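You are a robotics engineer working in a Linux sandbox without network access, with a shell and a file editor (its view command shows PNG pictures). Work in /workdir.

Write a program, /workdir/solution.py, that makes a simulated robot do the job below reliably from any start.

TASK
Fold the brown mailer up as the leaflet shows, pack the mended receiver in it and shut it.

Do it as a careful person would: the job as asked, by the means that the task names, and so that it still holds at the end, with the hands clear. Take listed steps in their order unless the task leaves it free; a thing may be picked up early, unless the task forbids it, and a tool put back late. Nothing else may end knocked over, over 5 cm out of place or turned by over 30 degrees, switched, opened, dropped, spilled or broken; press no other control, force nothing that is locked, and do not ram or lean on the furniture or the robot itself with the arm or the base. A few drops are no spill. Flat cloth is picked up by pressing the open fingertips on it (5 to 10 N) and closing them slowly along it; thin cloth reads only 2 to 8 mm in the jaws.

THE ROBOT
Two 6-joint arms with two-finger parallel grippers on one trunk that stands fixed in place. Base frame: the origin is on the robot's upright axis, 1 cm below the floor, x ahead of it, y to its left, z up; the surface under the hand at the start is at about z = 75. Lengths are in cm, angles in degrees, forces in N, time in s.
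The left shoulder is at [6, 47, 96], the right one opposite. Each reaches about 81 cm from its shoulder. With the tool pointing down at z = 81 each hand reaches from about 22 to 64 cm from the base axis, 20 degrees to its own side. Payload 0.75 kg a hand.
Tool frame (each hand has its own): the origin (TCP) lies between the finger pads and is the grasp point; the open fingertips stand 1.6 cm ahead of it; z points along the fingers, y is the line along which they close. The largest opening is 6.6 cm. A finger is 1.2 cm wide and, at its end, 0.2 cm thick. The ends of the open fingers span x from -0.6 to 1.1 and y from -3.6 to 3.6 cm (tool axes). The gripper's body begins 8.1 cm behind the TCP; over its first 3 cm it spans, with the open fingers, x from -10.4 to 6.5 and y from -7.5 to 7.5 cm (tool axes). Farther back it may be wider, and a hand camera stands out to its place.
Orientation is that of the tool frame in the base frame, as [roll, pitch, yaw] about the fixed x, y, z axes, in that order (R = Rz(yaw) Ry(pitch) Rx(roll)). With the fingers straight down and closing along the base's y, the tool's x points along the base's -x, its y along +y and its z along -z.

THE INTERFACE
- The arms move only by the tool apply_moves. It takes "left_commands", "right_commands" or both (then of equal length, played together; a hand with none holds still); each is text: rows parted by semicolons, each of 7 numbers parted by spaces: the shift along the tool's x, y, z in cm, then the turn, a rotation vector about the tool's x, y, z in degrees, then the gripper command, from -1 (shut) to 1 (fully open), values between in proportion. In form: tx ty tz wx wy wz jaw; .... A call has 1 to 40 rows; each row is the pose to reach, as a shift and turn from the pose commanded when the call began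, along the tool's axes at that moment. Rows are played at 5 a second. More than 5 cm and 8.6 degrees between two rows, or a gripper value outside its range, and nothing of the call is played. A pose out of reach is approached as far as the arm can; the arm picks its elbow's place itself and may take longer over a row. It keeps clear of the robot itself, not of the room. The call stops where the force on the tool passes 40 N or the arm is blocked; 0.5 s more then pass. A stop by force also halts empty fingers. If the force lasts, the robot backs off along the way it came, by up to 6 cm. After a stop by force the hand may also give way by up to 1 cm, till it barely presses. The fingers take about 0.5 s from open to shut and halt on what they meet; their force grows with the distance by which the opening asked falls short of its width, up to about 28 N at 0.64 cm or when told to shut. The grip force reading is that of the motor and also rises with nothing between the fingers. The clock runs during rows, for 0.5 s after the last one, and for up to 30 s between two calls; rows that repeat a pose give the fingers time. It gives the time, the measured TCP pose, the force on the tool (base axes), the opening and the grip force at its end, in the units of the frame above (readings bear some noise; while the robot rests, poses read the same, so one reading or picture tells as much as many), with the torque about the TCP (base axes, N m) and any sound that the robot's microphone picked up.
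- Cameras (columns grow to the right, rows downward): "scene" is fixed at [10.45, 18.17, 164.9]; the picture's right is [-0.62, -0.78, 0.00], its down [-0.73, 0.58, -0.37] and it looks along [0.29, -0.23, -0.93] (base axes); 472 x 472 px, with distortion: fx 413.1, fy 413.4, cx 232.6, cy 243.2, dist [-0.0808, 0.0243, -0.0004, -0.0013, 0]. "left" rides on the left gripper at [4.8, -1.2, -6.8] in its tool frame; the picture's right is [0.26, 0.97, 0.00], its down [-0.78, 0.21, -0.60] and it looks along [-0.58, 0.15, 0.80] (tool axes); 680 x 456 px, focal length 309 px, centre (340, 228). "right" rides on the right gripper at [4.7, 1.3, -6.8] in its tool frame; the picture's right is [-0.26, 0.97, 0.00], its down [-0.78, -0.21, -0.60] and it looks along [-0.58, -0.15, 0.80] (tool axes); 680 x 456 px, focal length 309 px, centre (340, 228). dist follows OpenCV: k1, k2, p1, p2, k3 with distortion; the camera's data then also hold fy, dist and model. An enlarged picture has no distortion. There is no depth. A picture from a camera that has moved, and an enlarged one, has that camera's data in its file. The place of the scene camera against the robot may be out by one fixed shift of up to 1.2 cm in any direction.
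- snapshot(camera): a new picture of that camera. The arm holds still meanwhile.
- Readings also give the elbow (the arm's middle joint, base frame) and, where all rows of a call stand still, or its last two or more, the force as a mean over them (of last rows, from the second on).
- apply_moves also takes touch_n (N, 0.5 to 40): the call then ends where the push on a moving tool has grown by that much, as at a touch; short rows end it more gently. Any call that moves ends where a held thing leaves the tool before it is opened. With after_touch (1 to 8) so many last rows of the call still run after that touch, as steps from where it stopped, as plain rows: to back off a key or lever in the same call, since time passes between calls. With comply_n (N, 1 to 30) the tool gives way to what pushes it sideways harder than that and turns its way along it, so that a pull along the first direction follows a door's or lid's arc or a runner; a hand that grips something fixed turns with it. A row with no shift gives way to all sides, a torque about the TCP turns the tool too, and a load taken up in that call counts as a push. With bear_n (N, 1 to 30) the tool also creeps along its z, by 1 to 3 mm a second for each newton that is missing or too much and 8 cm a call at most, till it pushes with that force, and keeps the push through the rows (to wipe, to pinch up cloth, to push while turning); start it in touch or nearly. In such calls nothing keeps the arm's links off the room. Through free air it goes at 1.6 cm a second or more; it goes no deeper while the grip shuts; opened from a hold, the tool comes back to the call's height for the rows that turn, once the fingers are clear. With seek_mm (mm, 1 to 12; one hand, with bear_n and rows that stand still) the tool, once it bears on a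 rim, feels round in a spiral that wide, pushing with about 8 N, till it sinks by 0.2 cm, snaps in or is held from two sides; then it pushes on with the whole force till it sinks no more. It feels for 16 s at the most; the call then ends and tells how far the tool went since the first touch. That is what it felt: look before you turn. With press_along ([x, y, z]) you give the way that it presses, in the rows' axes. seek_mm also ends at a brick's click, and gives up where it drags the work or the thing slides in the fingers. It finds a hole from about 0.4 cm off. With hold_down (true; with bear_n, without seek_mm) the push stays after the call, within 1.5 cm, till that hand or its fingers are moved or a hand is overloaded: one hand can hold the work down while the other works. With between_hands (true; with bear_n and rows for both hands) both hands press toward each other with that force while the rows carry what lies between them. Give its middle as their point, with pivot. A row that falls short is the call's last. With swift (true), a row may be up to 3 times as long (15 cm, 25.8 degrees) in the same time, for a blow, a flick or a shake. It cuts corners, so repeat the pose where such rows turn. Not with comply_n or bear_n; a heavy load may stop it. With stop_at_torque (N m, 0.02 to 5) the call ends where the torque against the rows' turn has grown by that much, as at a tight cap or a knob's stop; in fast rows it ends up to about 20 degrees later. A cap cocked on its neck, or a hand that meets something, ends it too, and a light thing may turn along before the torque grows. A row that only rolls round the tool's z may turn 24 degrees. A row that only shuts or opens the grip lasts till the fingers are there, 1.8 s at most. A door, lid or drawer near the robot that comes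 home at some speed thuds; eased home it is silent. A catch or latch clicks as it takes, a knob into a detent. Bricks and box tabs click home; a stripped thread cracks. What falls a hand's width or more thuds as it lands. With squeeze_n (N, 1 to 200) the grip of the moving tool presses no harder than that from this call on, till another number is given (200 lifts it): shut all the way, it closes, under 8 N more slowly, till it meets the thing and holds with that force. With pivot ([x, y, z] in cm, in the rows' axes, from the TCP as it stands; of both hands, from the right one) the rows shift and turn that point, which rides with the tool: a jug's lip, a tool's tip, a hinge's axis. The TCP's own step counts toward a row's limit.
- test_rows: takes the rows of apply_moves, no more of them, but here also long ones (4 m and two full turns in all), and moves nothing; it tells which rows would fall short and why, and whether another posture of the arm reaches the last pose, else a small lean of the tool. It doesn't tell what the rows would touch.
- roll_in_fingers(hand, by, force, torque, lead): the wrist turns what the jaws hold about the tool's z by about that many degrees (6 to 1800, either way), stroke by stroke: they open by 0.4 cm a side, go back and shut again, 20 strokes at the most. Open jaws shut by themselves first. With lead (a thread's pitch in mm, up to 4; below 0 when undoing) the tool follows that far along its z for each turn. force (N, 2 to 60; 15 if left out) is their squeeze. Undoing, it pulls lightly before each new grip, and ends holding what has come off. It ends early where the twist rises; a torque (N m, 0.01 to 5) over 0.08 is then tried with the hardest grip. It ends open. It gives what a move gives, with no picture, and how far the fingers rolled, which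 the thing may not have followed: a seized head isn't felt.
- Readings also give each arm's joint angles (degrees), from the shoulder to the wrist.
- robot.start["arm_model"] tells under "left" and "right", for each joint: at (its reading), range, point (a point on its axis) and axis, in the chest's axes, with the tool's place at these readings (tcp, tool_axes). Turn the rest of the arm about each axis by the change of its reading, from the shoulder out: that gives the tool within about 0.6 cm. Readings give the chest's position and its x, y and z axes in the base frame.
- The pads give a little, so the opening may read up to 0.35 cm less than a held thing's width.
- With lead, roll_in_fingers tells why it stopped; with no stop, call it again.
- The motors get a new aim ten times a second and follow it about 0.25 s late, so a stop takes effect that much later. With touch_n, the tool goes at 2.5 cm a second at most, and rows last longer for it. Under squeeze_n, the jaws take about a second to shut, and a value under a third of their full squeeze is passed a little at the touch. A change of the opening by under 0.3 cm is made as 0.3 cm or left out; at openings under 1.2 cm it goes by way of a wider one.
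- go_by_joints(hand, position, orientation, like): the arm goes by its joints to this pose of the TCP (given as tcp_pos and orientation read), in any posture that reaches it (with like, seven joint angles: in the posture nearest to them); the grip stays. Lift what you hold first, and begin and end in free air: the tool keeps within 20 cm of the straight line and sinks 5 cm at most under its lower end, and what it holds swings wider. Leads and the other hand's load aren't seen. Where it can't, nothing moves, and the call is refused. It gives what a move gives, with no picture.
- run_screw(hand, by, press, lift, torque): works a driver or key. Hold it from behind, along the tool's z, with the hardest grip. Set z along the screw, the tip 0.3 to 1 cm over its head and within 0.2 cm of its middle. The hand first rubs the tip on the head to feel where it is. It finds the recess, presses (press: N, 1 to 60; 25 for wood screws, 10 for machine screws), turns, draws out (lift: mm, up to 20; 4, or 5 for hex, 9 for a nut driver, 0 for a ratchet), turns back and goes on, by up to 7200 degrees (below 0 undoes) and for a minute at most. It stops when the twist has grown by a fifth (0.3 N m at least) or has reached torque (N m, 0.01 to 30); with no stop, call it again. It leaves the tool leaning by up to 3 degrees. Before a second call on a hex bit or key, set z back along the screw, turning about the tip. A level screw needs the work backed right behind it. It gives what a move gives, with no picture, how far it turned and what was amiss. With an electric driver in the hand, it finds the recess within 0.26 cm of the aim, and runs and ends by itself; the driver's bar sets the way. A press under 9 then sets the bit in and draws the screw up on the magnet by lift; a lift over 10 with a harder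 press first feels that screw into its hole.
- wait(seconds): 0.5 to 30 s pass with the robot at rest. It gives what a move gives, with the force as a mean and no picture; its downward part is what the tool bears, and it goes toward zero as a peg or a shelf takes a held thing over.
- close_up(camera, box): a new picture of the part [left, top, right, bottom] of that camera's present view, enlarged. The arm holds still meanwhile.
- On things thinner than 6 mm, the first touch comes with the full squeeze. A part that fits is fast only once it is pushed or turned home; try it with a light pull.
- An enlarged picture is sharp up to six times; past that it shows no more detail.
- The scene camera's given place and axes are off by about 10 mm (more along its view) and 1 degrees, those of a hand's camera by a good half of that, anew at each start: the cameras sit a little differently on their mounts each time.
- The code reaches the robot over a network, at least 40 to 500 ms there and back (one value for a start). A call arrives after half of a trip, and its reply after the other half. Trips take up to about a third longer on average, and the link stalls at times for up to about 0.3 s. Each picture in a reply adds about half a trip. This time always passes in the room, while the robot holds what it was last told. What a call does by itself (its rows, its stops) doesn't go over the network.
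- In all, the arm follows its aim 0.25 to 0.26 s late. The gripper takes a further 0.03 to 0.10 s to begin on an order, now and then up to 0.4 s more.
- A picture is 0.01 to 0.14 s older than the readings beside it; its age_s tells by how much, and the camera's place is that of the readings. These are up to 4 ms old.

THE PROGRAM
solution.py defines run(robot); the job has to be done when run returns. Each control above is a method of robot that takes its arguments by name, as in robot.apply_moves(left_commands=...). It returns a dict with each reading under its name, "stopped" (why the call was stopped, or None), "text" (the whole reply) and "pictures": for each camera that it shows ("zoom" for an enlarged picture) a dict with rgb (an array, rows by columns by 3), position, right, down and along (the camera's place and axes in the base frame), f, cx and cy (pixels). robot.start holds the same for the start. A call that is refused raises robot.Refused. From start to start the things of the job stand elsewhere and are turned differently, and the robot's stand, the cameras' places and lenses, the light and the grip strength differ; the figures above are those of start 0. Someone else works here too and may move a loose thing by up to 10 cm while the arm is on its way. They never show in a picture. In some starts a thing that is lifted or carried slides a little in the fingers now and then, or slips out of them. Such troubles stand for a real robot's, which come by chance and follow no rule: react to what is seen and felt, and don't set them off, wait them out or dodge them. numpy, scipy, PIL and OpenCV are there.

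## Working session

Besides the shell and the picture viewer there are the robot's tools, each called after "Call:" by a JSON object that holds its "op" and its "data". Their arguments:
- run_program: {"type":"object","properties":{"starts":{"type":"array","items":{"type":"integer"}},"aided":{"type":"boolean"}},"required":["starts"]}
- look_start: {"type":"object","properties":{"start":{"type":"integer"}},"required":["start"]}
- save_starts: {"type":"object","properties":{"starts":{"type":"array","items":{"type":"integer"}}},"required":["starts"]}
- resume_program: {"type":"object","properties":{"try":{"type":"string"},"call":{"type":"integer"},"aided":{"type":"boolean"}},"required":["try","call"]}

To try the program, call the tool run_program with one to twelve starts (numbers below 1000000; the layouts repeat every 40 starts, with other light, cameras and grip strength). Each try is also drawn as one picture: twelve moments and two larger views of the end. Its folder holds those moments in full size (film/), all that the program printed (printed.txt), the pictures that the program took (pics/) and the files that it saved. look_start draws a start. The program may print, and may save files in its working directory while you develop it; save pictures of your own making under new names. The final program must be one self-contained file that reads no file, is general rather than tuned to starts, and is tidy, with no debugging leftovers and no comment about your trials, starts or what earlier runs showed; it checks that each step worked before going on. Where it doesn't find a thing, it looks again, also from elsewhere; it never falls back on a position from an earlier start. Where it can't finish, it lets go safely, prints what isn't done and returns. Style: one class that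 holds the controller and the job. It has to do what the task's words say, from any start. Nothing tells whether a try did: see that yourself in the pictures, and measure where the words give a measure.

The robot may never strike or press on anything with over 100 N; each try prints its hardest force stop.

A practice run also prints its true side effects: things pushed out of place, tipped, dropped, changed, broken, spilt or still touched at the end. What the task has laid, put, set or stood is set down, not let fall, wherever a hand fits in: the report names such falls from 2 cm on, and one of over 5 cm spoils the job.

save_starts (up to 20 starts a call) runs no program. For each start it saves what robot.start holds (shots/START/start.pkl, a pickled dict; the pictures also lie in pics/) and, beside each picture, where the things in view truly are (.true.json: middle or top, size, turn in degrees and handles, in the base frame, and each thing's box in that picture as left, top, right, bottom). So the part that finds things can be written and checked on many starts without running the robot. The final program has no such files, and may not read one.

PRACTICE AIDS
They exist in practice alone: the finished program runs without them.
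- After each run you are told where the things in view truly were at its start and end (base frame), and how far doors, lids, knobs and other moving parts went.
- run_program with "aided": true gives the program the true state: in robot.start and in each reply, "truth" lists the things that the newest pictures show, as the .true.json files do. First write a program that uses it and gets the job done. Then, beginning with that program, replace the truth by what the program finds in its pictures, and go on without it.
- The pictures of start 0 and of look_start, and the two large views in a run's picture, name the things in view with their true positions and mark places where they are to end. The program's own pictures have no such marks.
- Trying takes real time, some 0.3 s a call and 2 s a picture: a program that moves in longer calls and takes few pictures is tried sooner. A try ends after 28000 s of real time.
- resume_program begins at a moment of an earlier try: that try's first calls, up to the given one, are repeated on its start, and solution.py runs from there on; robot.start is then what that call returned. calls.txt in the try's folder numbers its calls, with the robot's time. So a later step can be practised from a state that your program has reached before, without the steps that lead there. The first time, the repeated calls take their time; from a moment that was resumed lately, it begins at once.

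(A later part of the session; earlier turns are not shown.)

```bash
cd /workdir && sed -n '381,$p' src/3_job.py
```

```text
        self.look('back', 'lid', f'{hand} back ear', f'{hand} front ear')
        back, front = self.folds[f'{hand} back ear'], self.folds[f'{hand} front ear']
        if back < 68:
            self.fold_ear(hand, 1, min(back, 0) - 16, 150)
        if front < 68:
            self.fold_ear(hand, -1, min(front, 0) - 13, 138)
        self.stand_by(hand)
        return min(back, front) >= 68

    @staticmethod
    def astride(hand, inner, outer, forward=0, force=0):
        """The fingertips at two places, each given by its distance out from the middle and its height."""
        (out, height), (across, rise) = np.add(outer, inner) / 2, np.subtract(outer, inner)
        axes = turn(U, -forward) @ lean(hand, np.degrees(np.arctan2(-rise, across)), 0, -90)
        return way(vec(SIDE[hand] * out, -2, height), axes, np.hypot(across, rise), force=force)

    def raise_side_wall(self, hand):
        """Gets under the side flap while the holder tips the box, and bends it over the ears."""
        side, holder = SIDE[hand], OTHER[hand]

        def behind(hinge, angle, radius, out, gap, push):
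            along, normal = radial(side * U, angle), radial(side * U, angle + 90)
            return way(vec(side * 8.31, -2, hinge) + radius * along - 0.25 * normal,
                       lean(hand, out, 0, -90), gap, side, push * normal)

        def rising(angle, radius=None):
            return behind(0.15, angle, radius or np.interp(angle, (5, 30), (10.3, 8.7)), 53,
                          np.interp(angle, (25, 75), (0, 4.6)), crease_moment(11.4, angle) / 9)

        self.move(hand, way(vec(20.5 * side, -2, 9), lean(hand, 53, 0, -90), 0), rising(4, 12.5), step=2)
        at, axes, _, force = self.aim[holder]
        tilt = turn(U, -13)
        self.move(holder, way(force=0), way(5.15 * V + tilt @ (at - 5.15 * V), tilt @ axes))
        self.move(hand, rising(4.5), rising(14), step=0.6)
        self.move(holder, way(at, axes), way(force=force))
        self.move(hand, *map(rising, (30, 45, 60, 75, 92)), step=0.8, dwell=0)
        self.move(hand, *(behind(5.5, a, 3.7, np.interp(a, (92, 165), (55, 38)), 5.6, 3) for a in (120, 145, 165)),
                  step=0.5, dwell=0)

    def roll_side_wall(self, hand, curl):
        """Stands the outer wall up with one finger and rolls the inner wall down with the other."""
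        def rolling(angle):
            cosine, sine = np.cos(np.radians(angle)), np.sin(np.radians(angle))
            hinge = vec(7.64, np.interp(angle, (195, 240), (5.4, 5.6)))
            inner = hinge + 3.1 * vec(cosine, sine) + 0.15 * vec(sine, -cosine)
            return self.astride(hand, inner, (8.45, 2.3), np.interp(angle, (190, 240), (0, -20)), -3 * cosine ** 2 * Z)

        if self.folds['back'] < 85 and self.folds[f'{OTHER[hand]} outer'] < 80:
            self.erect_back_wall(hand)
        if curl < 80:
            self.raise_side_wall(hand)
        else:
            self.move(hand, way(vec(18 * SIDE[hand], 0, 12)), self.astride(hand, (11.5, 10.5), (15.5, 5.7)),
                      self.astride(hand, (8.2, 7.3), (12.2, 2.5)), step=2)
            self.move(hand, self.astride(hand, (6, 7), (10, 2.4)), self.astride(hand, (4.5, 6), (8.45, 2.3)), step=0.6)
        self.move(hand, *map(rolling, range(180, 241, 15)), step=0.4, swing=4)

    def latch_side_wall(self, hand):
        """Pinches both walls together and presses the tab home."""
        side = SIDE[hand]

        def rocked(out):
            return turn(U, 20) @ lean(hand, out, 0, -90)

        def pinch(out, width, gap=0, height=2.3, force=2):
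            return way(vec(side * (8.47 - width / 2), -2, height + width / 2 * np.sin(np.radians(out))),
                       rocked(out), gap, force=-force * Z)

        for _ in range(3):
            # Rocking outward lifts the inner finger, which helps the tab over the floor.
            self.move(hand, pinch(-5, 2.3, 2.3), swing=4)
            self.move(hand, pinch(-5, 1.9), way(rows=3), pinch(9, 1.3), swing=2, dwell=2, squeeze_n=12)
            if self.gap(hand) < 1.3:
                break
        self.move(hand, pinch(-2, 1), pinch(-2, 1, 0, 1.7, 16), swing=2, dwell=2)
        self.move(hand, pinch(0, 1, 0, 2, 3), way(gap=2.3, force=0, rows=3),
                  way(vec(side * 7.9, -3, 7.2), rocked(8)), squeeze_n=200)
        self.move(hand, way(vec(side * 7.85, -1.5, 7.2), rocked(6)), way(gap=0.33, rows=3), step=2.5)
        self.move(hand, way(vec(side * 7.85, -1.5, 5.7)), way(force=-15 * Z), step=0.4, dwell=3)
        self.move(hand, way(force=0), way(vec(side * 9, -2, 9)), way(vec(side * 18, -2, 10)), step=2.5)

    def fold_side_walls(self, *hands):
        """A wall counts as latched when it looks it and has clicked, or has been pressed home thrice."""
        names = {hand: [f'{hand} {name}' for name in ('outer', 'top', 'inner')] for hand in hands}
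        self.look('back', 'lid', guesses=[[dict(zip(names[hand], shape)) for shape in SIDE_WALL_SHAPES] for hand in hands])
        for hand in hands:
            outer, top, inner = (self.folds[name] for name in names[hand])
            upright = outer > 72 and top + inner > 150
            if upright and self.latch_proofs[hand] >= 3:
                self.folds.update(zip(names[hand], SIDE_WALL_SHAPES[-1]))
                self.folds.update({f'{hand} front ear': 90, f'{hand} back ear': 90})
                continue
            self.hold_front(OTHER[hand])
            self.carry(*(36.3, self.working_y()) if hand == 'right' else (38, self.working_y(26)))
            self.look()
            if upright:
                self.move(hand, way(vec(18 * SIDE[hand], -2, 11)), self.astride(hand, (6, 8), (9.5, 8), -20), step=2.5)
            else:
                self.latch_proofs[hand] = 0
                self.roll_side_wall(hand, top + inner)
            self.clicked = False
            self.latch_side_wall(hand)
            self.latch_proofs[hand] += 3 if self.clicked else 1
            self.stand_by(hand)
            self.release()
            return False
        return True

    # ---------------------------------------------------------------- the lid

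    @staticmethod
    def on_tuck(lid, tuck, distance, clear=0):
        """A point over the tuck flap's outer face, that far from its crease."""
        return (LID_HINGE + LID_LENGTH * radial(V, 90 + lid) + distance * radial(V, 90 + lid + tuck)
                + clear * radial(V, lid + tuck))

    def crease_tuck(self):
        hand = 'left'
        self.hold_front('right')
        self.look('lid', 'tuck')
        lid, start = self.folds['lid'], self.folds['tuck']
        if start > 35:
            return True

        def grip(angle, gap, back=0):
            return way(self.on_tuck(lid, angle, 2.7) - (4.2 + back) * U, turn(U, lid + angle) @ tool_axes(U, -V), gap)

        self.move(hand, way(vec(-20, 0, 17), lean(hand, 60, 0, -90)), grip(start, 3.3, 9), grip(start, 3.3), step=2)
        self.move(hand, way(gap=0), dwell=3)
        self.move(hand, *(grip(a, 0) for a in np.linspace(start, 110, 7)), dwell=10)
        self.move(hand, *(grip(a, 0) for a in (90, 70, 55)), way(gap=2, rows=3), grip(55, 2, 14))
        self.stand_by(hand)
        return False

    def fold_wing(self, hand):
        side = SIDE[hand]

        def behind(a, effort=0, back=0):
            along, normal = (turn(Z, -side * b) @ (side * U) for b in (a, a + 90))
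            axes = turn(Z, -side * np.interp(a, (0, 50, 120), (-12, 0, 28))) @ lean(hand, 72, 0, -90)
            hinge = vec(side * 7.21, np.interp(a, (0, 40, 100, 150), (4.5, 4.2, 4.6, 4.9)), 10.4)
            clear = np.interp(a, (0, 50, 90, 160), (0.6, 0.45, 0.3, 0.6))
            return way(hinge + 3.5 * along - clear * normal + back * vec(side, 0, 0.3), axes, 0,
                       force=effort * crease_moment(9.2, a) / 3.5 * normal)

        self.hold_front(OTHER[hand], u=3.7, height=3.4, out=35)
        self.look('lid', f'{hand} wing')
        if self.folds[f'{hand} wing'] > 76:
            return True
        self.move(hand, behind(-25, back=9), behind(-25), step=2)
        self.move(hand, *(behind(a, 1) for a in range(0, 151, 15)), step=0.5)
        self.call('wait', seconds=5)
        self.move(hand, *map(behind, (135, 110, 85, 65)), behind(65, back=10), step=1)
        self.stand_by(hand)
        return False

    def lower_lid(self):
        """Brings the lid down by its ridge, with the tuck flap pinched in behind the front wall."""
        hand = 'left'

        def ridge(lid, tuck, forward, force, gap=None):
            """The near fingertip lies on the tuck flap; with no gap given, the far one on the lid."""
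            near, across = self.on_tuck(lid, tuck, 3.6 if 50 < tuck < 100 else 3.3, 0.15), radial(V, -forward)
            gap = gap or ((LID_HINGE - near) @ radial(V, lid) + 0.15) / (across @ radial(V, lid))
            return way(near + gap / 2 * across - 0.5 * U, turn(U, -forward) @ lean(hand, 10), gap, force=-force * Z)

        def press(lid, forward, force, gap):
            far = LID_HINGE + (LID_LENGTH - 3.3) * radial(V, 90 + lid) + 0.15 * radial(V, lid)
            return way(far - gap / 2 * radial(V, -forward) - 0.5 * U, turn(U, -forward) @ lean(hand, 10), gap,
                       force=-force * Z)

        ready = ridge(5, 42, 5, 0, 6)
        at, axes, gap, _ = ready['pose']
        self.move('right', way(vec(25, -1, 18)))
        self.move(hand, way(vec(-18, 0, 21)), way(at + 2.5 * Z, axes, gap), ready, step=2.5)
        self.move(hand, ridge(6, 65, 7, 4, 5.6), ridge(8, 95, 10, 4, 5), ridge(16, 118, 12, 4, 4.6),
                  ridge(20, 120, 12, 1), ridge(32, 120, 0, 1.5), ridge(45, 120, -12, 2), ridge(58, 120, -24, 2),
                  ridge(68, 120, -33, 2), step=0.5, swing=4)
        self.move(hand, press(72, -28, 3, 4.2), press(80, -20, 4, 5.6), press(90, -10, 8, 5.6), step=0.4, dwell=3)
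        self.move(hand, way(force=0), way(vec(-3, -2, 14)))

    def press_lid(self):
        hand, axes = 'left', lean('left', 0, 0, -90)
        self.travel({hand: way(vec(0, -3.9, 11), axes, OPEN)})
        self.move(hand, way(vec(0, -3.9, 5.6)), way(force=-14 * Z), step=0.6, dwell=3)
        self.move(hand, way(force=0), self.backed_off(hand, 7))

    def shut_lid(self):
        def lid_angle():
            self.stand_by(*HANDS)
            self.look('lid', 'tuck', guesses=[[{'lid': 88, 'tuck': 92}]])
            return self.folds['lid']

        self.release()
        if lid_angle() < 70:
            self.lower_lid()
            return False
        self.press_lid()
        return lid_angle() > 87.5 and self.folds['tuck'] > 75

    # ---------------------------------------------------------------- the job

    def let_go(self):
        """Frees both hands, whatever they were doing, and takes them clear of the mailer."""
        self.holder, self.carrying = None, False
        self.take_over()
        for hand in HANDS:
            self.move(hand, way(gap=min(self.gap(hand) + 2, OPEN), rows=3), self.backed_off(hand, 6), squeeze_n=200)
            self.withdraw(hand)

    def achieve(self, name, step, *arguments):
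        """A step looks first and tells whether it is done; if it is not, it acts and is asked again."""
        for _ in range(ATTEMPTS):
            try:
                if step(*arguments):
                    return True
            except (RuntimeError, self.robot.Refused) as trouble:
                print(f'{name}: {trouble}')
                self.let_go()
        return False

    def steps(self):
        return [('finding the mailer', self.survey),
                ('putting the receiver aside', self.park_receiver),
                ('laying the mailer out', self.lay_out_blank),
                ('folding the front wall', self.fold_front_wall),
                ('folding the back wall', self.fold_back_wall),
                ('folding the left ears', self.fold_ears, 'left'),
                ('folding the right ears', self.fold_ears, 'right'),
                ('folding the right side wall', self.fold_side_walls, 'right'),
                ('folding the left side wall', self.fold_side_walls, 'right', 'left'),
                ('packing the receiver', self.pack_receiver),
                ('creasing the tuck flap', self.crease_tuck),
                ('folding the left wing', self.fold_wing, 'left'),
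                ('folding the right wing', self.fold_wing, 'right'),
                ('shutting the lid', self.shut_lid)]

    def work(self):
        remaining = self.steps()
        try:
            self.take_over()
            while remaining and self.achieve(*remaining[0]):
                remaining.pop(0)
            self.release()
        except (RuntimeError, self.robot.Refused) as trouble:
            print(f'The hands could not be taken clear: {trouble}')
        if remaining:
            print('Not done: ' + ', '.join(name for name, *_ in remaining))
        else:
            print('The receiver is packed and the mailer is shut.')


def run(robot):
    MailerPacker(robot).work()
```

```bash
cd /workdir && cat src/2_vision.py
```

```text
    # ---------------------------------------------------------------- cameras

    @staticmethod
    def nominal_mount(hand):
        """A hand camera in tool axes; a camera's axes are its right, down and along."""
        side = SIDE[hand]
        along, right = unit([-0.5764, -0.153 * side, 0.8027]), vec(-0.256 * side, 0.9667, 0)
        return {'position': vec(4.77, 1.28 * side, -6.78), 'axes': tool_axes(along, np.cross(along, right))}

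    @staticmethod
    def project(view, points):
        x, y, depth = ((points - view['position']) @ view['axes']).T
        depth = np.maximum(depth, 0.5)
        x, y = x / depth, y / depth
        if 'dist' in view:
            k1, k2, p1, p2, k3 = view['dist']
            r2 = np.minimum(x * x + y * y, 1.5)
            scale = 1 + k1 * r2 + k2 * r2 ** 2 + k3 * r2 ** 3
            x, y = (x * scale + 2 * p1 * x * y + p2 * (r2 + 2 * x * x),
                    y * scale + 2 * p2 * x * y + p1 * (r2 + 2 * y * y))
        return np.array([view['f'] * x + view['cx'] - 0.5,
                         view.get('fy', view['f']) * y + view['cy'] - 0.5]).T

    @staticmethod
    def nudged(view, change):
        """The view with its camera shifted and turned by six numbers."""
        return {**view, 'position': view['position'] + change[:3],
                'axes': view['axes'] @ cv2.Rodrigues(np.radians(change[3:]))[0]}

    @staticmethod
    def sample(image, pixels, outside=0.0):
        return map_coordinates(image, [pixels[..., 1], pixels[..., 0]], order=1, cval=outside)

    def on_level(self, view, pixels, height):
        """Where the rays through the pixels meet a level that high over the table."""
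        rays = np.stack([(pixels[..., 0] + 0.5 - view['cx']) / view['f'],
                         (pixels[..., 1] + 0.5 - view['cy']) / view['f'],
                         np.ones(pixels.shape[:-1])], -1) @ view['axes'].T
        drop = view['position'][2] - self.origin[2] - height
        return view['position'] + rays * drop / np.maximum(-rays[..., 2:], 1e-3)

    def place_camera(self, view):
        hand = view['camera']
        tcp, axes = self.true_pose(hand, *view['read pose'])
        view.update(position=tcp + axes @ self.mounts[hand]['position'], axes=axes @ self.mounts[hand]['axes'])

    def snapshot(self, camera):
        """A picture with its camera's place and its maps of brightness and of warmth of colour."""
        if camera not in self.fresh_views:
            view = dict(self.call('snapshot', camera=camera)['pictures'][camera], camera=camera)
            view['axes'] = np.column_stack([view['right'], view['down'], view['along']])
            if camera in HANDS:
                view['read pose'] = self.read_pose(camera)
                self.place_camera(view)
            self.fresh_views[camera] = self.with_colours(view)
        return self.fresh_views[camera]

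    @staticmethod
    def with_colours(view):
        red, green, blue = cv2.split(cv2.GaussianBlur(view['rgb'].astype(np.float32), (0, 0), 0.7))
        unclipped = np.where(red > 248, np.maximum(red, 0.95 * green * green / (blue + 1)), red)
        view['bright'] = (red + green + blue) / 3
        view['warm'] = (unclipped - blue) / (unclipped + blue + 12)
        return view

    def classes(self, view):
        """Soft masks of what looks like card, and of what is lit and looks unlike it."""
        warm, bright = self.table_colour.get(view['camera'], (-0.04, np.percentile(view['bright'], 65)))
        card = np.clip((view['warm'] - warm - 0.12) / 0.08, 0, 1)
        light = view['bright'] / bright
        return card * np.clip((light - 0.2) / 0.1, 0, 1), (1 - card) * np.clip((light - 0.3) / 0.25, 0, 1)

    def table_grid(self, spacing):
        """Points on the table: rows run along x, columns along y."""
        x, y = np.meshgrid(np.arange(-10, 85, spacing), np.arange(-55, 60, spacing), indexing='ij')
        return np.stack([x, y, np.full(x.shape, self.origin[2])], -1)

    # ---------------------------------------------------------------- the flat blank as a gauge

    def sample_blank(self):
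        """Draws a map of the blank's panels and spreads points along their edges."""
        self.panel_map = np.full((1200, 1200), -1, np.int32)
        points, tangents, owners = [], [], []
        for index, (_, _, _, outline) in enumerate(PANELS.values()):
            cv2.fillPoly(self.panel_map, [np.int32(np.round(20 * outline[:, 1::-1] + 600))], index)
            for start, end in zip(outline, np.roll(outline, -1, 0)):
                count = int(np.linalg.norm(end - start) / 0.6)
                points += [start + (end - start) * (i + 0.5) / count for i in range(count)]
                tangents += [unit(end - start)] * count
                owners += [index] * count
        self.edges = np.array(points), np.array(tangents), np.array(owners)
        free = self.panel_at(self.edges[0] + 0.6 * np.cross(tangents, Z)) < 0
        self.rim = self.edges[0][free] + CARD * Z, self.edges[1][free]

    def panel_at(self, points):
        cells = np.clip(20 * points[..., :2] + 600.5, 0, 1199).astype(int)
        return self.panel_map[cells[..., 0], cells[..., 1]]

    def find_blank(self, views):
        """Matches the blank's shape to the table as seen from above; tells how well it fits."""
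        grid, evidence = self.table_grid(0.5), 0
        for view in views:
            card, other = self.classes(view)
            trust = 1 if view['camera'] == 'scene' else 0.4
            evidence = evidence + trust * self.sample(card - other, self.project(view, grid))
        span = np.arange(-30, 30.1, 0.5)
        patch = np.stack(np.meshgrid(span, span, [0.0], indexing='ij'), -1)[:, :, 0]
        matches = []
        for yaw in range(SQUARE - 180, SQUARE + 180, 3):
            shape = np.float32(self.panel_at(patch @ turn(Z, yaw)) >= 0)
            around = cv2.dilate(shape, cv2.getStructuringElement(cv2.MORPH_ELLIPSE, (15, 15))) - shape
            scores = cv2.matchTemplate(np.float32(np.clip(evidence, -1, 1)),
                                       shape / shape.sum() - around / around.sum(), cv2.TM_CCORR)
            row, column = np.unravel_index(scores.argmax(), scores.shape)
            matches.append((scores.max() / 2, *grid[row + 60, column + 60, :2], yaw))
        score, x, y, yaw = max(matches)
        if score > 0.35:
            self.reframe(x, y, yaw)
        return score > 0.35

    def outline_in(self, view, points, tangents):
        """An outline's pixels, and the direction to its left in the picture."""
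        pixels = self.project(view, points)
        along = self.project(view, points + 0.02 * tangents) - pixels
        return pixels, along[:, ::-1] * (-1, 1) / (np.linalg.norm(along, axis=1)[:, None] + 1e-9)

    def best_shift(self, image, pixels, normals, reach, width):
        """The shift in the picture at which the image rises most across the outline."""
        span = np.arange(-reach, reach + 1, 2)
        shifts = np.stack(np.meshgrid(span, span), -1).reshape(-1, 1, 2)
        rise = (self.sample(image, pixels + shifts + width * normals, np.nan)
                - self.sample(image, pixels + shifts - width * normals, np.nan))
        return shifts[np.nansum(np.clip(rise, -0.6, 0.6), 1).argmax(), 0]

    @staticmethod
    def peaks(strength, preference, offsets):
        """Each row's preferred peak, to a fraction of a pixel, and its preference."""
        rows, best = np.arange(len(strength)), preference.argmax(1)
        inner = np.clip(best, 1, len(offsets) - 2)
        before, at, after = (strength[rows, inner + i] for i in (-1, 0, 1))
        fraction = np.clip(0.25 * (before - after) / np.minimum(before - 2 * at + after, -1e-3), -0.5, 0.5)
        return offsets[inner] + fraction, preference[rows, best] * (best == inner)

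    def fit_camera(self, view, points, found, normals, start, stiffness, tolerance):
        def misfit(change):
            across = ((self.project(self.nudged(view, change), points) - found) * normals).sum(1)
            return np.r_[across, change * stiffness]
        return least_squares(misfit, start, loss='cauchy', f_scale=tolerance, max_nfev=15)

    def fit_mount(self, hand, views):
        """Finds how a hand camera sits from the outline of its own open fingers."""
        bright = np.max([view['bright'] for view in views], 0)
        camera = {**views[0], **self.nominal_mount(hand)}
        points, tangents = [], []
        for finger in (1, -1):
            corners = FINGER_OUTLINE * vec(1, finger, 1)
            for start, end in zip(corners[[0, 2, 3]], corners[[1, 3, 4]]):
                points += [start + (end - start) * share for share in np.linspace(0.1, 0.9, 13)]
                tangents += [unit(end - start) * finger] * 13
        points, tangents, change = np.array(points), np.array(tangents), np.zeros(6)
        for search, reach in ((70, 6), (10, 5), (0, 4), (0, 3)):
            pixels, normals = self.outline_in(self.nudged(camera, change), points, tangents)
            for finger in np.split(np.arange(len(points)), 2):
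                pixels[finger] += self.best_shift(np.log(bright + 8), pixels[finger], normals[finger], search, 3)
            offsets = np.arange(-reach, reach + 0.1, 0.5)
            across = self.sample(bright, pixels[:, None] + offsets[:, None] * normals[:, None], np.nan)
            rise = np.nan_to_num(across[:, 3:] - across[:, :-3])
            offset, strength = self.peaks(rise, rise, offsets[:-3] + 0.75)
            good = strength > 10
            found = pixels + offset[:, None] * normals
            change = self.fit_camera(camera, points[good], found[good], normals[good], change, 1, 1 + search).x
        fitted = self.nudged(camera, change)
        self.mounts[hand] = {'position': fitted['position'], 'axes': fitted['axes']}

    def gauge_camera(self, view):
        """A camera's pose in the mailer's frame, from the flat blank's rim, with its weights."""
        points, tangents = self.to_base(self.rim[0]), self.rim[1] @ self.rotation().T
        card, other = self.classes(view)
        shift = self.best_shift(np.where(card + other > 0.5, other - card, np.nan),
                                *self.outline_in(view, points[::2], tangents[::2]), 60, 7)
        change = np.r_[0, 0, 0, np.degrees(vec(shift[1], -shift[0], 0) / view['f']) * 0.85]
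        tint = view['warm'] * view['bright']
        for reach in (30, 20, 12, 8, 5, 3, 3):
            pixels, normals = self.outline_in(self.nudged(view, change), points, tangents)
            offsets = np.arange(-reach - 3, reach + 3.1, 0.5)
            across = pixels[:, None] + offsets[:, None] * normals[:, None]
            tints = self.sample(tint, across)
            fall = tints[:, 4:-8] - tints[:, 8:-4]
            is_rim = (self.sample(card, across[:, :-12]) > 0.5) & (self.sample(other, across[:, 12:]) > 0.3)
            offset, strength = self.peaks(fall, fall * is_rim / (1 + (offsets[6:-6] / reach) ** 2), offsets[6:-6])
            good = strength > 3
            if good.sum() < 50:
                return None
            found = pixels + offset[:, None] * normals
            fit = self.fit_camera(view, points[good], found[good], normals[good], change,
                                  np.repeat([0.08, 0.016], 3) * reach, reach / 5)
            change = fit.x
        if np.median(abs(fit.fun)) > 0.45:
            return None
        spread = 2 * np.linalg.pinv(fit.jac.T @ fit.jac) + np.diag(np.repeat([0.04, 0.1], 3) ** 2)
        fitted = self.nudged(view, change)
        return (self.to_mailer(fitted['position']), self.rotation().T @ fitted['axes'],
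                np.linalg.inv(np.linalg.cholesky(spread)))

    def fit_arms(self, views):
        """Solves for both arms' errors and the blank's pose; tells whether the views agree."""
        gauged = []
        for view in views:
            self.place_camera(view)
            hand, measured = view['camera'], self.gauge_camera(view)
            if measured:
                statics = self.statics(hand, self.inverse(hand, *view['read pose']))
                gauged.append((hand, (*view['read pose'], *statics), *measured))
        usual = np.tile(np.repeat([1.5, 0.15, 0.5, 0.3], [6, 3, 3, 6]), 2)

        def misfit(values):
            errors, rotation = dict(zip(HANDS, np.split(values[4:], 2))), turn(Z, values[3])
            misfits = []
            for hand, arm, position, axes, weights in gauged:
                tcp, tool = self.with_errors(errors[hand], *arm)
                shift = tcp + tool @ self.mounts[hand]['position'] - values[:3] - rotation @ position
                twist = Rotation.from_matrix((rotation @ axes).T @ tool @ self.mounts[hand]['axes'])
                misfits += list(weights @ np.r_[shift, twist.as_rotvec(degrees=True)])
            return np.r_[misfits, values[4:] / usual]

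        start = np.concatenate([self.origin, [self.yaw], *self.arm_errors.values()])
        fit = least_squares(misfit, start, loss='soft_l1', f_scale=2, max_nfev=25)
        self.arm_errors = dict(zip(HANDS, np.split(fit.x[4:], 2)))
        self.origin, self.yaw = fit.x[:3], fit.x[3]
        self.aim = {hand: (*self.fingertips(hand), OPEN, np.zeros(3)) for hand in HANDS}
        agreeing = [hand for (hand, *_), rest in zip(gauged, fit.fun[:-36].reshape(-1, 6))
                    if np.linalg.norm(rest) < 8]
        return min(map(agreeing.count, HANDS)) >= len(views) / 3

    def note_table_colour(self, views):
        around = self.to_base(self.rim[0] + 4 * np.cross(self.rim[1], Z))
        for camera in {view['camera'] for view in views}:
            colours = []
            for view in (view for view in views if view['camera'] == camera):
                pixels = self.project(view, around)
                pixels = pixels[self.sample(self.classes(view)[1], pixels) > 0.6]
                colours += zip(self.sample(view['warm'], pixels), self.sample(view['bright'], pixels))
            if len(colours) > 20:
                self.table_colour[camera] = np.median(colours, 0)

    def survey_table(self, views):
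        """Finds the foot of the leaflet behind and the seam to the wooden table on the right."""
        grid, layers = self.table_grid(0.25), []
        for view in views:
            self.place_camera(view)
            warm, bright = self.table_colour[view['camera']]
            unlike = np.maximum((view['warm'] - warm) / 0.09, np.log((view['bright'] + 1) / bright) / 0.4)
            unlike = np.where(view['bright'] > 0.55 * bright, np.clip(unlike, 0, 1), np.nan)
            layers.append(self.sample(unlike, self.project(view, grid), np.nan))
        seen = np.isfinite(layers).sum(0)
        unlike = np.where(seen > 0, np.nansum(layers, 0) / np.maximum(seen, 1), np.nan)
        unlike[cv2.dilate(np.uint8(self.panel_at(self.to_mailer(grid)) >= 0), np.ones((5, 5))) > 0] = np.nan

        def border(outward, sideways, distances, span):
            best = (0, 0, 0)
            for slope in np.tan(np.radians(np.arange(-12, 12.1, 1))):
                points = (np.add.outer(distances, slope * (span - span.mean()))[..., None] * outward
                          + span[:, None] * sideways)
                strips = self.sample(unlike, 4 * (points - grid[0, 0])[..., 1::-1], np.nan)
                rise = sum(np.nansum(strips[4 + i:len(strips) - 4 + i] - strips[4 - i:-4 - i], 1) for i in (1, 2, 4))
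                rise = (rise / 3 - 0.5 * np.nansum(strips[:-8], 1)) / len(span)
                best = max(best, (rise.max(), distances[4 + rise.argmax()] - slope * span.mean(), slope))
            if best[0] < 0.12:
                raise RuntimeError('the free part of the table could not be made out')
            return outward.sum() * vec(*best[1:])

        self.table_side = border(-V, U, np.arange(5, 54, 0.25), np.arange(26, 58, 0.5))
        self.leaflet = border(U, V, np.arange(48, 80, 0.25), self.side_y(60) + np.arange(21, 55, 0.5))

    # ---------------------------------------------------------------- following the folds

    def weigh(self, view, thing, other):
        """Adds to a view what a shape gains by covering a pixel, and its edges at two scales."""
        unsure = cv2.morphologyEx(np.uint8(view['bright'] < 0.2 * self.table_colour[view['camera']][1]),
                                  cv2.MORPH_OPEN, np.ones((7, 7)))
        for hand in HANDS:
            at, axes = self.fingertips(hand)
            parts = self.hand_parts(hand, self.gap(hand))
            for part in parts[:2] if hand == view['camera'] else parts:
                corners = self.project(view, self.to_base(part @ axes.T + at))
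                cv2.fillConvexPoly(unsure, cv2.convexHull(np.int32(corners)), 1)
        view['clear'] = np.float32(1 - cv2.dilate(unsure, np.ones((9, 9))))
        view['gain'] = np.float32((thing - other) * view['clear'])
        view['slopes'] = {}
        for blur in (1, 3):
            layers = cv2.GaussianBlur(cv2.merge([np.log(view['bright'] + 10), 2 * view['warm']]), (0, 0), blur)
            across, down = (cv2.Sobel(layers, -1, *order) * blur / 8 for order in ((1, 0), (0, 1)))
            view['slopes'][blur] = cv2.merge([(across * across).sum(2), (across * down).sum(2),
                                              (down * down).sum(2), view['clear']])
        return view

    def mailer_view(self, view):
        card, other = self.classes(view)
        height, width = card.shape
        x, y, _ = self.on_level(view, np.stack(np.meshgrid(range(width), range(height)), -1), 0).transpose(2, 0, 1)
        on_table = (x < self.leaflet_x(y) - 0.5) & (y > self.side_y(x) + 0.5) & (y < self.side_y(x) + 75)
        self.weigh(view, card * np.where(on_table, 1, 0.3), other)
        view['card spots'] = np.nonzero((card * view['clear'])[::3, ::3] > 0.5)
        view['shades'] = np.log(view['bright'][::3, ::3][view['card spots']] + 10)
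        return view

    @staticmethod
    def unevenness(view, polygons):
        """How many card pixels differ in shade from the rest of their panel; later panels lie on top."""
        panels = np.zeros(view['gain'][::3, ::3].shape, np.uint8)
        for number, polygon in enumerate(polygons, 1):
            cv2.fillPoly(panels, [np.int32(16 / 3 * polygon)], number, shift=4)
        owners = panels[view['card spots']]
        means = np.bincount(owners, view['shades']) / np.maximum(np.bincount(owners), 1)
        return 5 * np.minimum(((view['shades'] - means[owners]) / 0.5) ** 2, 1)[owners > 0].sum()

    @staticmethod
    def panel_frames(folds):
        """Each panel's rotation and shift from the flat blank."""
        frames = {None: (np.eye(3), np.zeros(3))}
        for name, (parent, hinge, axis, _) in PANELS.items():
            rotation, shift = frames[parent]
            fold = turn(axis, folds[name])
            frames[name] = (rotation @ fold, shift + rotation @ (hinge - fold @ hinge))
        return tuple(np.array(part) for part in zip(*(frames[name] for name in PANELS)))

    def shape_score(self, view, polygons, points, tangents, blur):
        """How well a shape covers the right pixels and lays its edges on the picture's edges."""
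        mask = np.zeros(view['gain'].shape, np.uint8)
        for polygon in polygons:
            cv2.fillPoly(mask, [np.int32(16 * polygon)], 1, shift=4)
        cover = cv2.mean(view['gain'], mask)[0] * cv2.countNonZero(mask)
        pixels = self.project(view, points)
        dx, dy = (self.project(view, points + 0.6 * tangents) - pixels).T
        xx, xy, yy, clear = cv2.remap(view['slopes'][blur], np.float32(pixels[None]), None, cv2.INTER_LINEAR)[0].T
        length = np.hypot(dx, dy) + 1e-6
        slope = np.sqrt(np.maximum(xx * dy * dy - 2 * xy * dx * dy + yy * dx * dx, 0)) / length
        return cover + 4 * (clear * length * (slope / (slope + 0.05) - 0.3)).sum()

    def mailer_score(self, views, state, blur):
        rotations, shifts = self.panel_frames(state)
        placed = turn(Z, state['yaw'])
        rotations, shifts = placed @ rotations, shifts @ placed.T + vec(state['x'], state['y'], self.origin[2])
        flat, tangents, owners = (np.concatenate([part, part]) for part in self.edges)
        flat[len(flat) // 2:, 2] = CARD
        points = np.einsum('nij,nj->ni', rotations[owners], flat) + shifts[owners]
        tangents = np.einsum('nij,nj->ni', rotations[owners], tangents)
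        faces = [(panel[3] + height * Z) @ rotation.T + shift
                 for panel, rotation, shift in zip(PANELS.values(), rotations, shifts) for height in (0.04, 0.26)]
        cuts = np.cumsum([len(face) for face in faces])[:-1]
        centres = np.array([face.mean(0) for face in faces[::2]])
        local = (points - shifts[:, None]) @ rotations
        score = 0
        for view in views:
            eye = (view['position'] - shifts[:, None]) @ rotations
            share = (CARD / 2 - eye[..., 2]) / (local[..., 2] - eye[..., 2] + 1e-9)
            crossed = self.panel_at(eye + share[..., None] * (local - eye)) == np.arange(len(PANELS))[:, None]
            shown = ~(crossed & (share > 0) & (share < 1)).any(0)
            polygons = np.split(self.project(view, np.vstack(faces)), cuts)
            nearness = 100 * (centres[:, 2] > 1) - np.linalg.norm(centres - view['position'], axis=1)
            score += (self.shape_score(view, polygons, points[shown], tangents[shown], blur)
                      - self.unevenness(view, [polygons[2 * i] for i in nearness.argsort()]))
        return score

    @staticmethod
    def climb(score, state, steps, scales):
        """Betters the state by one kind of step at a time, ever finer."""
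        for scale in scales:
            blur = 3 if scale > 1 else 1
            best = score(state, blur)
            for step in steps:
                for direction in (scale, -scale):
                    for stride in range(8):
                        trial = {**state, **{name: state[name] + direction * by for name, by in step.items()}}
                        value = score(trial, blur)
                        if value < best + 0.5:
                            break
                        state, best = trial, value
                    if stride:
                        break
        return state

    def fit_mailer(self, views, guesses):
        """The mailer's pose and folds; guesses holds lists of other folds that are worth a try."""
        def score(state, blur):
            return self.mailer_score(views, state, blur)

        state = {**self.folds, 'x': self.origin[0], 'y': self.origin[1], 'yaw': self.yaw}
        steps = [{'x': 0.15}, {'y': 0.15}, {'yaw': 0.8}]
        for blur, scales in ((3, (4, 2, 1)), (1, ())):
            for options in guesses:
                state = max([state] + [{**state, **option} for option in options], key=lambda s: score(s, blur))
            state = self.climb(score, state, steps, scales)
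        names = [name for name in PANELS if any(name in options[0] for options in guesses)]
        steps += [{name: 2} for name in names]
        steps += [{PANELS[name][0]: 2, name: -2.8} for name in names if PANELS[name][0] in names]
        return self.climb(score, state, steps, (2, 1, 0.5, 0.25))

    def look(self, *hinges, guesses=(), cameras=HANDS):
        """Measures where the mailer is, and how far the named hinges are folded."""
        views = [self.mailer_view(self.snapshot(camera)) for camera in cameras if camera != self.holder]
        guesses = [[{name: angle} for angle in range(-40, 101, 5)] for name in hinges] + list(guesses)
        if not self.holder:
            shifts = itertools.product(np.arange(-10, 11, 2.5), repeat=2)
            guesses.insert(0, [{'x': self.origin[0] + dx, 'y': self.origin[1] + dy} for dx, dy in shifts])
        state = self.fit_mailer(views, guesses)
        self.reframe(state['x'], state['y'], state['yaw'])
        self.folds = {name: state[name] for name in PANELS}

    # ---------------------------------------------------------------- finding the receiver

    def receiver_score(self, view, state, blur):
        rotation = turn(Z, state['yaw'])
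        centre = vec(state['x'], state['y'], self.origin[2] + RECEIVER[2] / 2)
        signs = np.array([(x, y, z) for z in (1, -1) for x, y in ((1, 1), (-1, 1), (-1, -1), (1, -1))])
        corners = signs * RECEIVER / 2 @ rotation.T + centre
        sides = np.roll(corners[:4], -1, 0) - corners[:4]
        points = np.vstack([corners[:4] + share * sides for share in np.linspace(0.1, 0.9, 9)])
        tangents = np.tile([unit(side) for side in sides], (9, 1))
        outline = cv2.convexHull(np.float32(self.project(view, corners)))
        return self.shape_score(view, [outline], points, tangents, blur), cv2.contourArea(outline)

    def spot_receiver(self, view):
        """The place and yaw of the blue thing of the receiver's size on this table, or None."""
        warm, bright = self.table_colour[view['camera']]
        blue = np.clip((warm - view['warm'] - 0.1) / 0.1, 0, 1)
        light = view['bright'] / bright
        count, blobs = cv2.connectedComponents(cv2.dilate(np.uint8(blue > 0.9), np.ones((5, 5))))
        found = []
        for label in range(1, count):
            pixels = np.argwhere((blobs == label) & (blue > 0.5))[:, ::-1]
            x, y, _ = self.on_level(view, (pixels.min(0) + pixels.max(0)) / 2, RECEIVER[2] / 2)
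            if len(pixels) < 40 or not (10 < x < self.leaflet_x(y) + 12 and -6 < y - self.side_y(x) < 75):
                continue
            thing = cv2.fillConvexPoly(np.zeros_like(blue), cv2.convexHull(np.int32(pixels)), 1)
            self.weigh(view, thing, (1 - thing) * np.clip((light - 0.3) / 0.4, 0, 1))

            def score(state, blur):
                return self.receiver_score(view, state, blur)[0]

            state = {'x': x, 'y': y}
            for scales in ((4, 2), (4, 2, 1, 0.5)):
                state = max(({**state, 'yaw': yaw} for yaw in range(0, 180, 10)), key=lambda s: score(s, 3))
                state = self.climb(score, state, [{'x': 0.15}, {'y': 0.15}, {'yaw': 2}], scales)
            value, area = self.receiver_score(view, state, 1)
            found.append((value / max(area, thing.sum()), state['x'], state['y'], state['yaw']))
        return max(found)[1:] if found and max(found)[0] > 0.45 else None
```

```bash
cd /workdir && cat build && ls dev && cat dev/dry.py && cat dryall && cat lg && cat dev/box.py && ls src
```

```text
#!/bin/bash
# build            : final solution.py
# build dev 'ARGS' : logging wrapper, ARGS are keyword arguments of devrun
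cd /workdir; (cat src/1_head.py; echo; cat src/2_vision.py; echo; cat src/3_job.py) > dev/main.py
if [ "$1" = dev ]; then (cat dev/main.py; echo; sed '/^from main import/d' dev/wrap.py $3; echo "def run(robot): devrun(robot,$2)") > solution.py; else cp dev/main.py solution.py; fi
python3 -c "import ast;ast.parse(open('/workdir/solution.py').read())"
__pycache__
ana.py
box.py
cal21.pkl
draw.py
dry.py
ed.py
evallook.py
exp_close.py
fixed.pkl
job.py
kin.py
layouts.pkl
lib.py
main.py
prim.py
replay.py
search.py
vis.py
world.py
wrap.py
x_fw.py
x_probe.py
"""dry run: kinematic checks of the whole job with nominal folds"""
import sys; sys.path.insert(0,'/workdir/dev')
from wrap import *
import box
class Fake:
    class Refused(Exception): pass
    def __init__(s):
        s.start={'text':'','stopped':None,'clock':0}
        for h,y in (('left',22),('right',-10)): s.start.update({h+'_tcp_pos':[35,y,104],h+'_orientation':[180,0,180],h+'_finger_gap':6.6})
    def __getattr__(s,n): return lambda **k:s.start
OLD={k:(v if v[-1] not in 'OTI' or v=='LID' else v.upper()) for k,v in ABBR.items()}
class Dry(MailerPacker):
    def __init__(s,foot,seam,pose,recv,slope=0,card=False):
        super().__init__(Fake()); s.leaflet=vec(foot,-slope); s.table_side=vec(seam-35*slope,slope); s.true=pose; s.recv=recv; s.out={}; s.prev={}; s.env=[]; s.card=card; s.cur=''
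    def warn(s,k,v,lim):
        fr=[f for f in traceback.extract_stack() if f.filename.endswith('main.py') and f.name not in('move','move_both','spin_to','stand_by','withdraw')][-1]
        key=(s.cur,f'{fr.name}:{fr.lineno}',k)
        if v<lim: s.out[key]=min(s.out.get(key,99),round(float(v),1))
    def interpolate(s,ways,step,swing):
        rows=super().interpolate(ways,step,swing); N=len(next(iter(rows.values())))
        for i in range(N-1,-1,-2):
            P={h:(rows[h][i] if h in rows else s.aim[h])[:3] for h in HANDS}
            if i%4<2 and np.linalg.norm(P['left'][0]-P['right'][0])<32: c=box.clearance(P); s.warn(c[1],c[0],.6)
            for h in rows:
                p,R,g=P[h]; q=s.joints_for(h,p,R); Q=np.vstack([a for a,_ in box.hulls(h,round(g*2)/2)])@R.T+p; x,y,z=(s.to_base(Q)-s.origin[2]*Z).T
                for k,v,l in (('lift',70-q[1],1),('elbow',q[2],24),('q4',175-abs(q[3]),4),('q5',q[4],9),('q6',175-abs(q[5]),4),('trunk',np.maximum(x-17.7,z-15).min(),.3),('leaflet',np.maximum(s.leaflet_x(y)+.27*z-x,s.side_y(x)+18-y).min(),.8),('wheels',np.maximum(y-s.side_y(x)+4,z-8).min(),0)): s.warn(h[0]+' '+k,v,l)
                if h in s.prev: s.warn(h[0]+' jump',-abs(q-s.prev[h]).max() if i<N-1 else 0,-40)
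                s.prev[h]=q
                if h=='right' and 'receiver' not in s.cur and 'finding' not in s.cur: s.env.append((s.cur,np.c_[x,y,z][z<3.4]))
                if s.card and step>=1.5 and 'fold' in s.cur+'fold'*('tuck' in s.cur or 'lid' in s.cur or 'pack' in s.cur):
                    for w in box.card_clear(h,p,R,g,{OLD[k]:v for k,v in s.folds.items() if k in OLD},.3).split():
                        if 'table' not in w: s.warn(h[0]+' '+w.split('@')[0],float(w.split(':')[1]),.3)
        return rows
    def play(s,rows,**k):
        for h,L in rows.items():
            P=[s.command[h]]+[l[:2] for l in L]
            s.warn('row cm',5-max(np.linalg.norm(a[0]-b[0]) for a,b in zip(P,P[1:])),.3); s.warn('row deg',8.6-max(np.degrees(Rotation.from_matrix(a[1].T@b[1]).magnitude()) for a,b in zip(P,P[1:])),.2)
            s.command[h]=L[-1][:2]; p,R,g,_=s.aim[h]; R=s.rotation()@R
            s.reading.update({h+'_tcp_pos':s.to_base(p)-R@TIP,h+'_orientation':Rotation.from_matrix(R).as_euler('xyz',degrees=True),h+'_finger_gap':4.34 if g==0 and 'receiver' in s.cur else g})
    def snapshot(s,c): return {'camera':c}
    def look(s,*a,**k): pass
    def find_blank(s,v): s.reframe(*s.true); return True
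    def fit_arms(s,v): return True
    fit_mount=note_table_colour=survey_table=look
    def spot_receiver(s,v,*a): return s.recv
    def set_receiver_down(s,at): super().set_receiver_down(at); R=s.rotation()@s.aim['right'][1]; s.recv=(*s.to_base(at)[:2],np.degrees(np.arctan2(R[1,1],R[0,1]))); s.parked=getattr(s,'parked',s.recv)
    def move_both(s,ways,**k):
        f=sys._getframe(1)
        super().move_both(ways,**k)
        if f.f_code.co_name in('lay_out_blank','drag') and 'ends' in f.f_locals: s.laid=f.f_locals['goal']
    def call(s,c,**k):
        if c=='wait':
            f=sys._getframe(1); n=f.f_code.co_name; L=f.f_locals
            s.folds.update({'bend_front_wall':lambda:{'front':87},'fold_back_wall':lambda:{'back':82,'lid':6,'front':75},'fold_ear':lambda:{f"{L['hand']} {'back' if L['end']>0 else 'front'} ear":87},'fold_wing':lambda:{L['hand']+' wing':85},'shut_lid':lambda:{'lid':90,'tuck':92}}.get(n,dict)())
        return super().call(c,**k)
    def crack_front_wall(s): super().crack_front_wall(); s.folds['front']=15
    def crack_back_wall(s): super().crack_back_wall(); s.folds['back']=34
    def latch_side_wall(s,h): s.folds.update(zip([h+' outer',h+' top',h+' inner'],(90,82,98))); s.clicked=True; super().latch_side_wall(h); s.clicked=True
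    def crease_tuck(s): r=super().crease_tuck(); s.folds['tuck']=51; return r
    def lower_lid(s): super().lower_lid(); s.folds.update(lid=90,tuck=92)
    def let_go(s): raise
    def achieve(s,name,*a): s.cur=name; return super().achieve(name,*a)
    def near_parked(s):
        out={}
        for n,Q in s.env:
            if len(Q):
                d=abs((Q-[*s.parked[:2],1.2])@turn(Z,s.parked[2]))-RECEIVER/2; out[n]=min(out.get(n,99),round(float(d.max(1).min()),1))
        return {k:v for k,v in out.items() if v<1.5}
if __name__=='__main__':
    g=Dry(*eval(sys.argv[1])); g.work(); print('laid',g.laid,'parked',np.round(g.parked),g.near_parked())
    by={}
    for (a,b,c),v in g.out.items(): by.setdefault((a,b),[]).append(f'{c} {v}')
    for (a,b),v in by.items(): print(a.split(' ',2)[-1],b,'; '.join(v))
cd /workdir; for a in "60,-24,(32,10,-80),(45,-10,30),0" "59.4,-19.8,(32,10,-80),(45,-10,130),.08" "66,-38,(32,10,-80),(55,-30,60),0" "67,-19.5,(32,10,-80),(45,-10,60),0" "61.5,-30,(32,10,-80),(45,-10,60),0"; do python3 dev/dry.py "$a" | grep -v '^The rec'; done
#!/bin/bash
# lg RUNNO [from] [to] : log without moves; V=1 with moves
R=$(ls -d runs/${1/\//_start}  2>/dev/null || ls -d runs/$1_* | tail -1); echo "#### $R"
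awk -v a=${2:-0} -v b=${3:-99} '/^==/{k=$2} k>=a&&k<=b' $R/log.txt | if [ -z "$V" ]; then grep -v '^    \.'; elif [ "$V" = 2 ]; then cat; else grep -v '^    \..*g[0-9.]*$'; fi | sed "s/  */ /g; s/\[ /[/g; s/ \]/]/g; s/\. / /g; s/\.\]/]/g; s/\b0\././g;s/-0 /0 /g" | cut -c1-200
import numpy as np
from lib import rv,rz
from scipy.spatial import ConvexHull
def sym(h): return h+[(-u,v) for u,v in h[::-1] if u!=0]
def mir(h): return h+[(u,-v) for u,v in h[::-1]]
EAR=[(7.99,5.45),(12.25,5.45),(12.68,5.9),(12.68,8.65),(10.2,10.1),(7.99,10.25)]
WING=[(7.21,10.65),(7.9,10.8),(8.6,11.15),(9.25,11.65),(10.15,12.65),(11.0,13.95),(11.57,15.0),(11.57,18.25),(7.21,19.85)]
PAN={'base':(None,None,None,sym([(8.32,-5.15),(8.32,5.15)])),
 'FW':('base',(0,-5.15),(-1,0),sym([(0,-9.35),(.55,-9.5),(.95,-9.9),(1.12,-10.45),(8,-10.45),(8,-5.15)])),
 'BW':('base',(0,5.15),(1,0),sym([(8,5.15),(8,10.46)])),
 'LID':('BW',(0,10.46),(1,0),sym([(7.25,10.46),(7.25,20.4)])),
 'tk':('LID',(0,20.4),(1,0),sym([(6.75,20.4),(6.75,22.95),(6.58,23.8),(6.1,24.5),(5.39,24.98),(4.5,25.15)]))}
for s,l,L in ((1,'r','R'),(-1,'l','L')):
    m=lambda P:[(s*u,v) for u,v in P][::s]
    PAN[l+'fe']=('FW',(7.99*s,0),(0,-s),m([(u,-v) for u,v in EAR[::-1]])); PAN[l+'be']=('BW',(7.99*s,0),(0,-s),m(EAR)); PAN[l+'w']=('LID',(7.21*s,0),(0,-s),m(WING))
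    PAN[L+'O']=('base',(8.32*s,0),(0,-s),m(mir([(8.32,-5.15),(8.85,-5.32),(13.63,-5.32)])))
    PAN[L+'T']=(L+'O',(13.63*s,0),(0,-s),m(mir([(13.63,-4.9),(14.31,-4.87)])))
    PAN[L+'I']=(L+'T',(14.31*s,0),(0,-s),m(mir([(14.31,-4.87),(19.33,-4.57),(19.33,-1.15),(19.63,-.8)])))
def frames(ang):
    F={'base':(np.eye(3),np.zeros(3))}
    for n,(par,pv,ax,_) in PAN.items():
        if par:
            R=rv([*ax,0],ang.get(n,0)); c=np.array([*pv,.15]); A,t=F[par]; F[n]=(A@R,t+A@(c-R@c))
    return F
def polys(ang,z=.15):
    return {n:np.column_stack([PAN[n][3],np.full(len(PAN[n][3]),z)])@R.T+t for n,(R,t) in frames(ang).items()}
def bx(x,y,z): return np.array([(a,b,c) for a in x for b in y for c in z],float)
def hand_parts(h,gap):
    """convex parts in tool axes, origin at the fingertips"""
    f=np.vstack([bx((-.2,.78),(0,.21),(1.6,)),bx((-2.0,1.85),(.46,2.3),(-3.6,)),bx((-2.65,2.7),(.6,2.6),(-5,)),bx((-2,2),(.65,2.6),(-7.6,))])+[0,gap/2,0]
    cy=-1.4 if h=='left' else 1.4
    P=[f,f*[1,-1,1],bx((-3.2,2),(-7.5,7.5),(-8.1,-10.8)),bx((4.2,6.5),(cy-1.1,cy+1.1),(-7,-9.4)),bx((-11,-5.5),(-2.4,2.4),(-10.5,-15)),bx((-3,3),(-3,3),(-10.8,-22))]
    return [p-[.28,0,1.6] for p in P]
import functools
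@functools.lru_cache(None)
def hulls(h,gap):
    out=[]
    for P in hand_parts(h,gap):
        C=ConvexHull(P); E={tuple(sorted((t[i],t[i-1]))) for t in C.simplices for i in range(3)}
        out.append((np.vstack([np.linspace(P[a],P[b],int(np.linalg.norm(P[a]-P[b])/.7)+2) for a,b in E]),np.unique(C.equations.round(4),axis=0)))
    return out
NAMES=['f+','f-','rail','cam','dummy','body']
def inside(Q,h,p,R,gap):
    q=(Q-p)@R; return min(((q@e[:,:3].T+e[:,3]).max(1).min(),NAMES[i]) for i,(_,e) in enumerate(hulls(h,round(gap*2)/2)))
def clearance(hands,O=None,M=None):
    out=[]
    for h,o in (('left','right'),('right','left')):
        p,R,gap=hands[h]
        for i,(P,_) in enumerate(hulls(h,round(gap*2)/2)):
            Q=P@R.T+p; d,n=inside(Q,o,*hands[o]); out.append((d,f'{h} {NAMES[i]}/{n}'))
            if i>1: out.append((Q[:,2].min(),f'{h} {NAMES[i]}/table'))
            if O is not None: out.append(((60+.27*Q[:,2]-(Q@M.T+O)[:,0]).min(),f'{h} {NAMES[i]}/leaflet'))
    return min(out)
import cv2
@functools.lru_cache(None)
def cloud(n):
    P=np.array(PAN[n][3],float); out=[np.linspace(a,b,int(np.linalg.norm(a-b)/.25)+2) for a,b in zip(P,np.roll(P,-1,0))]
    G=np.stack(np.meshgrid(*[np.arange(P[:,i].min(),P[:,i].max(),.35) for i in (0,1)]),-1).reshape(-1,2)
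    out.append(np.array([g for g in G if cv2.pointPolygonTest(P.astype(np.float32),tuple(g),False)>0]).reshape(-1,2))
    Q=np.vstack(out); return np.column_stack([Q,np.full(len(Q),.15)])
def card_clear(h,p,R,gap,ang,lim=.8):
    out=[]
    for n,(A,t) in frames(ang).items():
        Q=cloud(n)@A.T+t; q=(Q-p)@R
        for i,(_,e) in enumerate(hulls(h,round(gap*10)/10)):
            D=(q@e[:,:3].T+e[:,3]).max(1)-.15
            if D.min()<lim: out.append((round(float(D.min()),2),n,NAMES[i],round(float(-q[D.argmin(),2]),1)))
    for i,(P,_) in enumerate(hulls(h,round(gap*10)/10)):
        z=(P@R.T+p)[:,2].min()
        if z<lim: out.append((round(float(z),2),'table',NAMES[i],0))
    return ' '.join(f'{n}/{a}@{d}:{c}' for c,n,a,d in sorted(out))
1_head.py
2_vision.py
3_job.py
```

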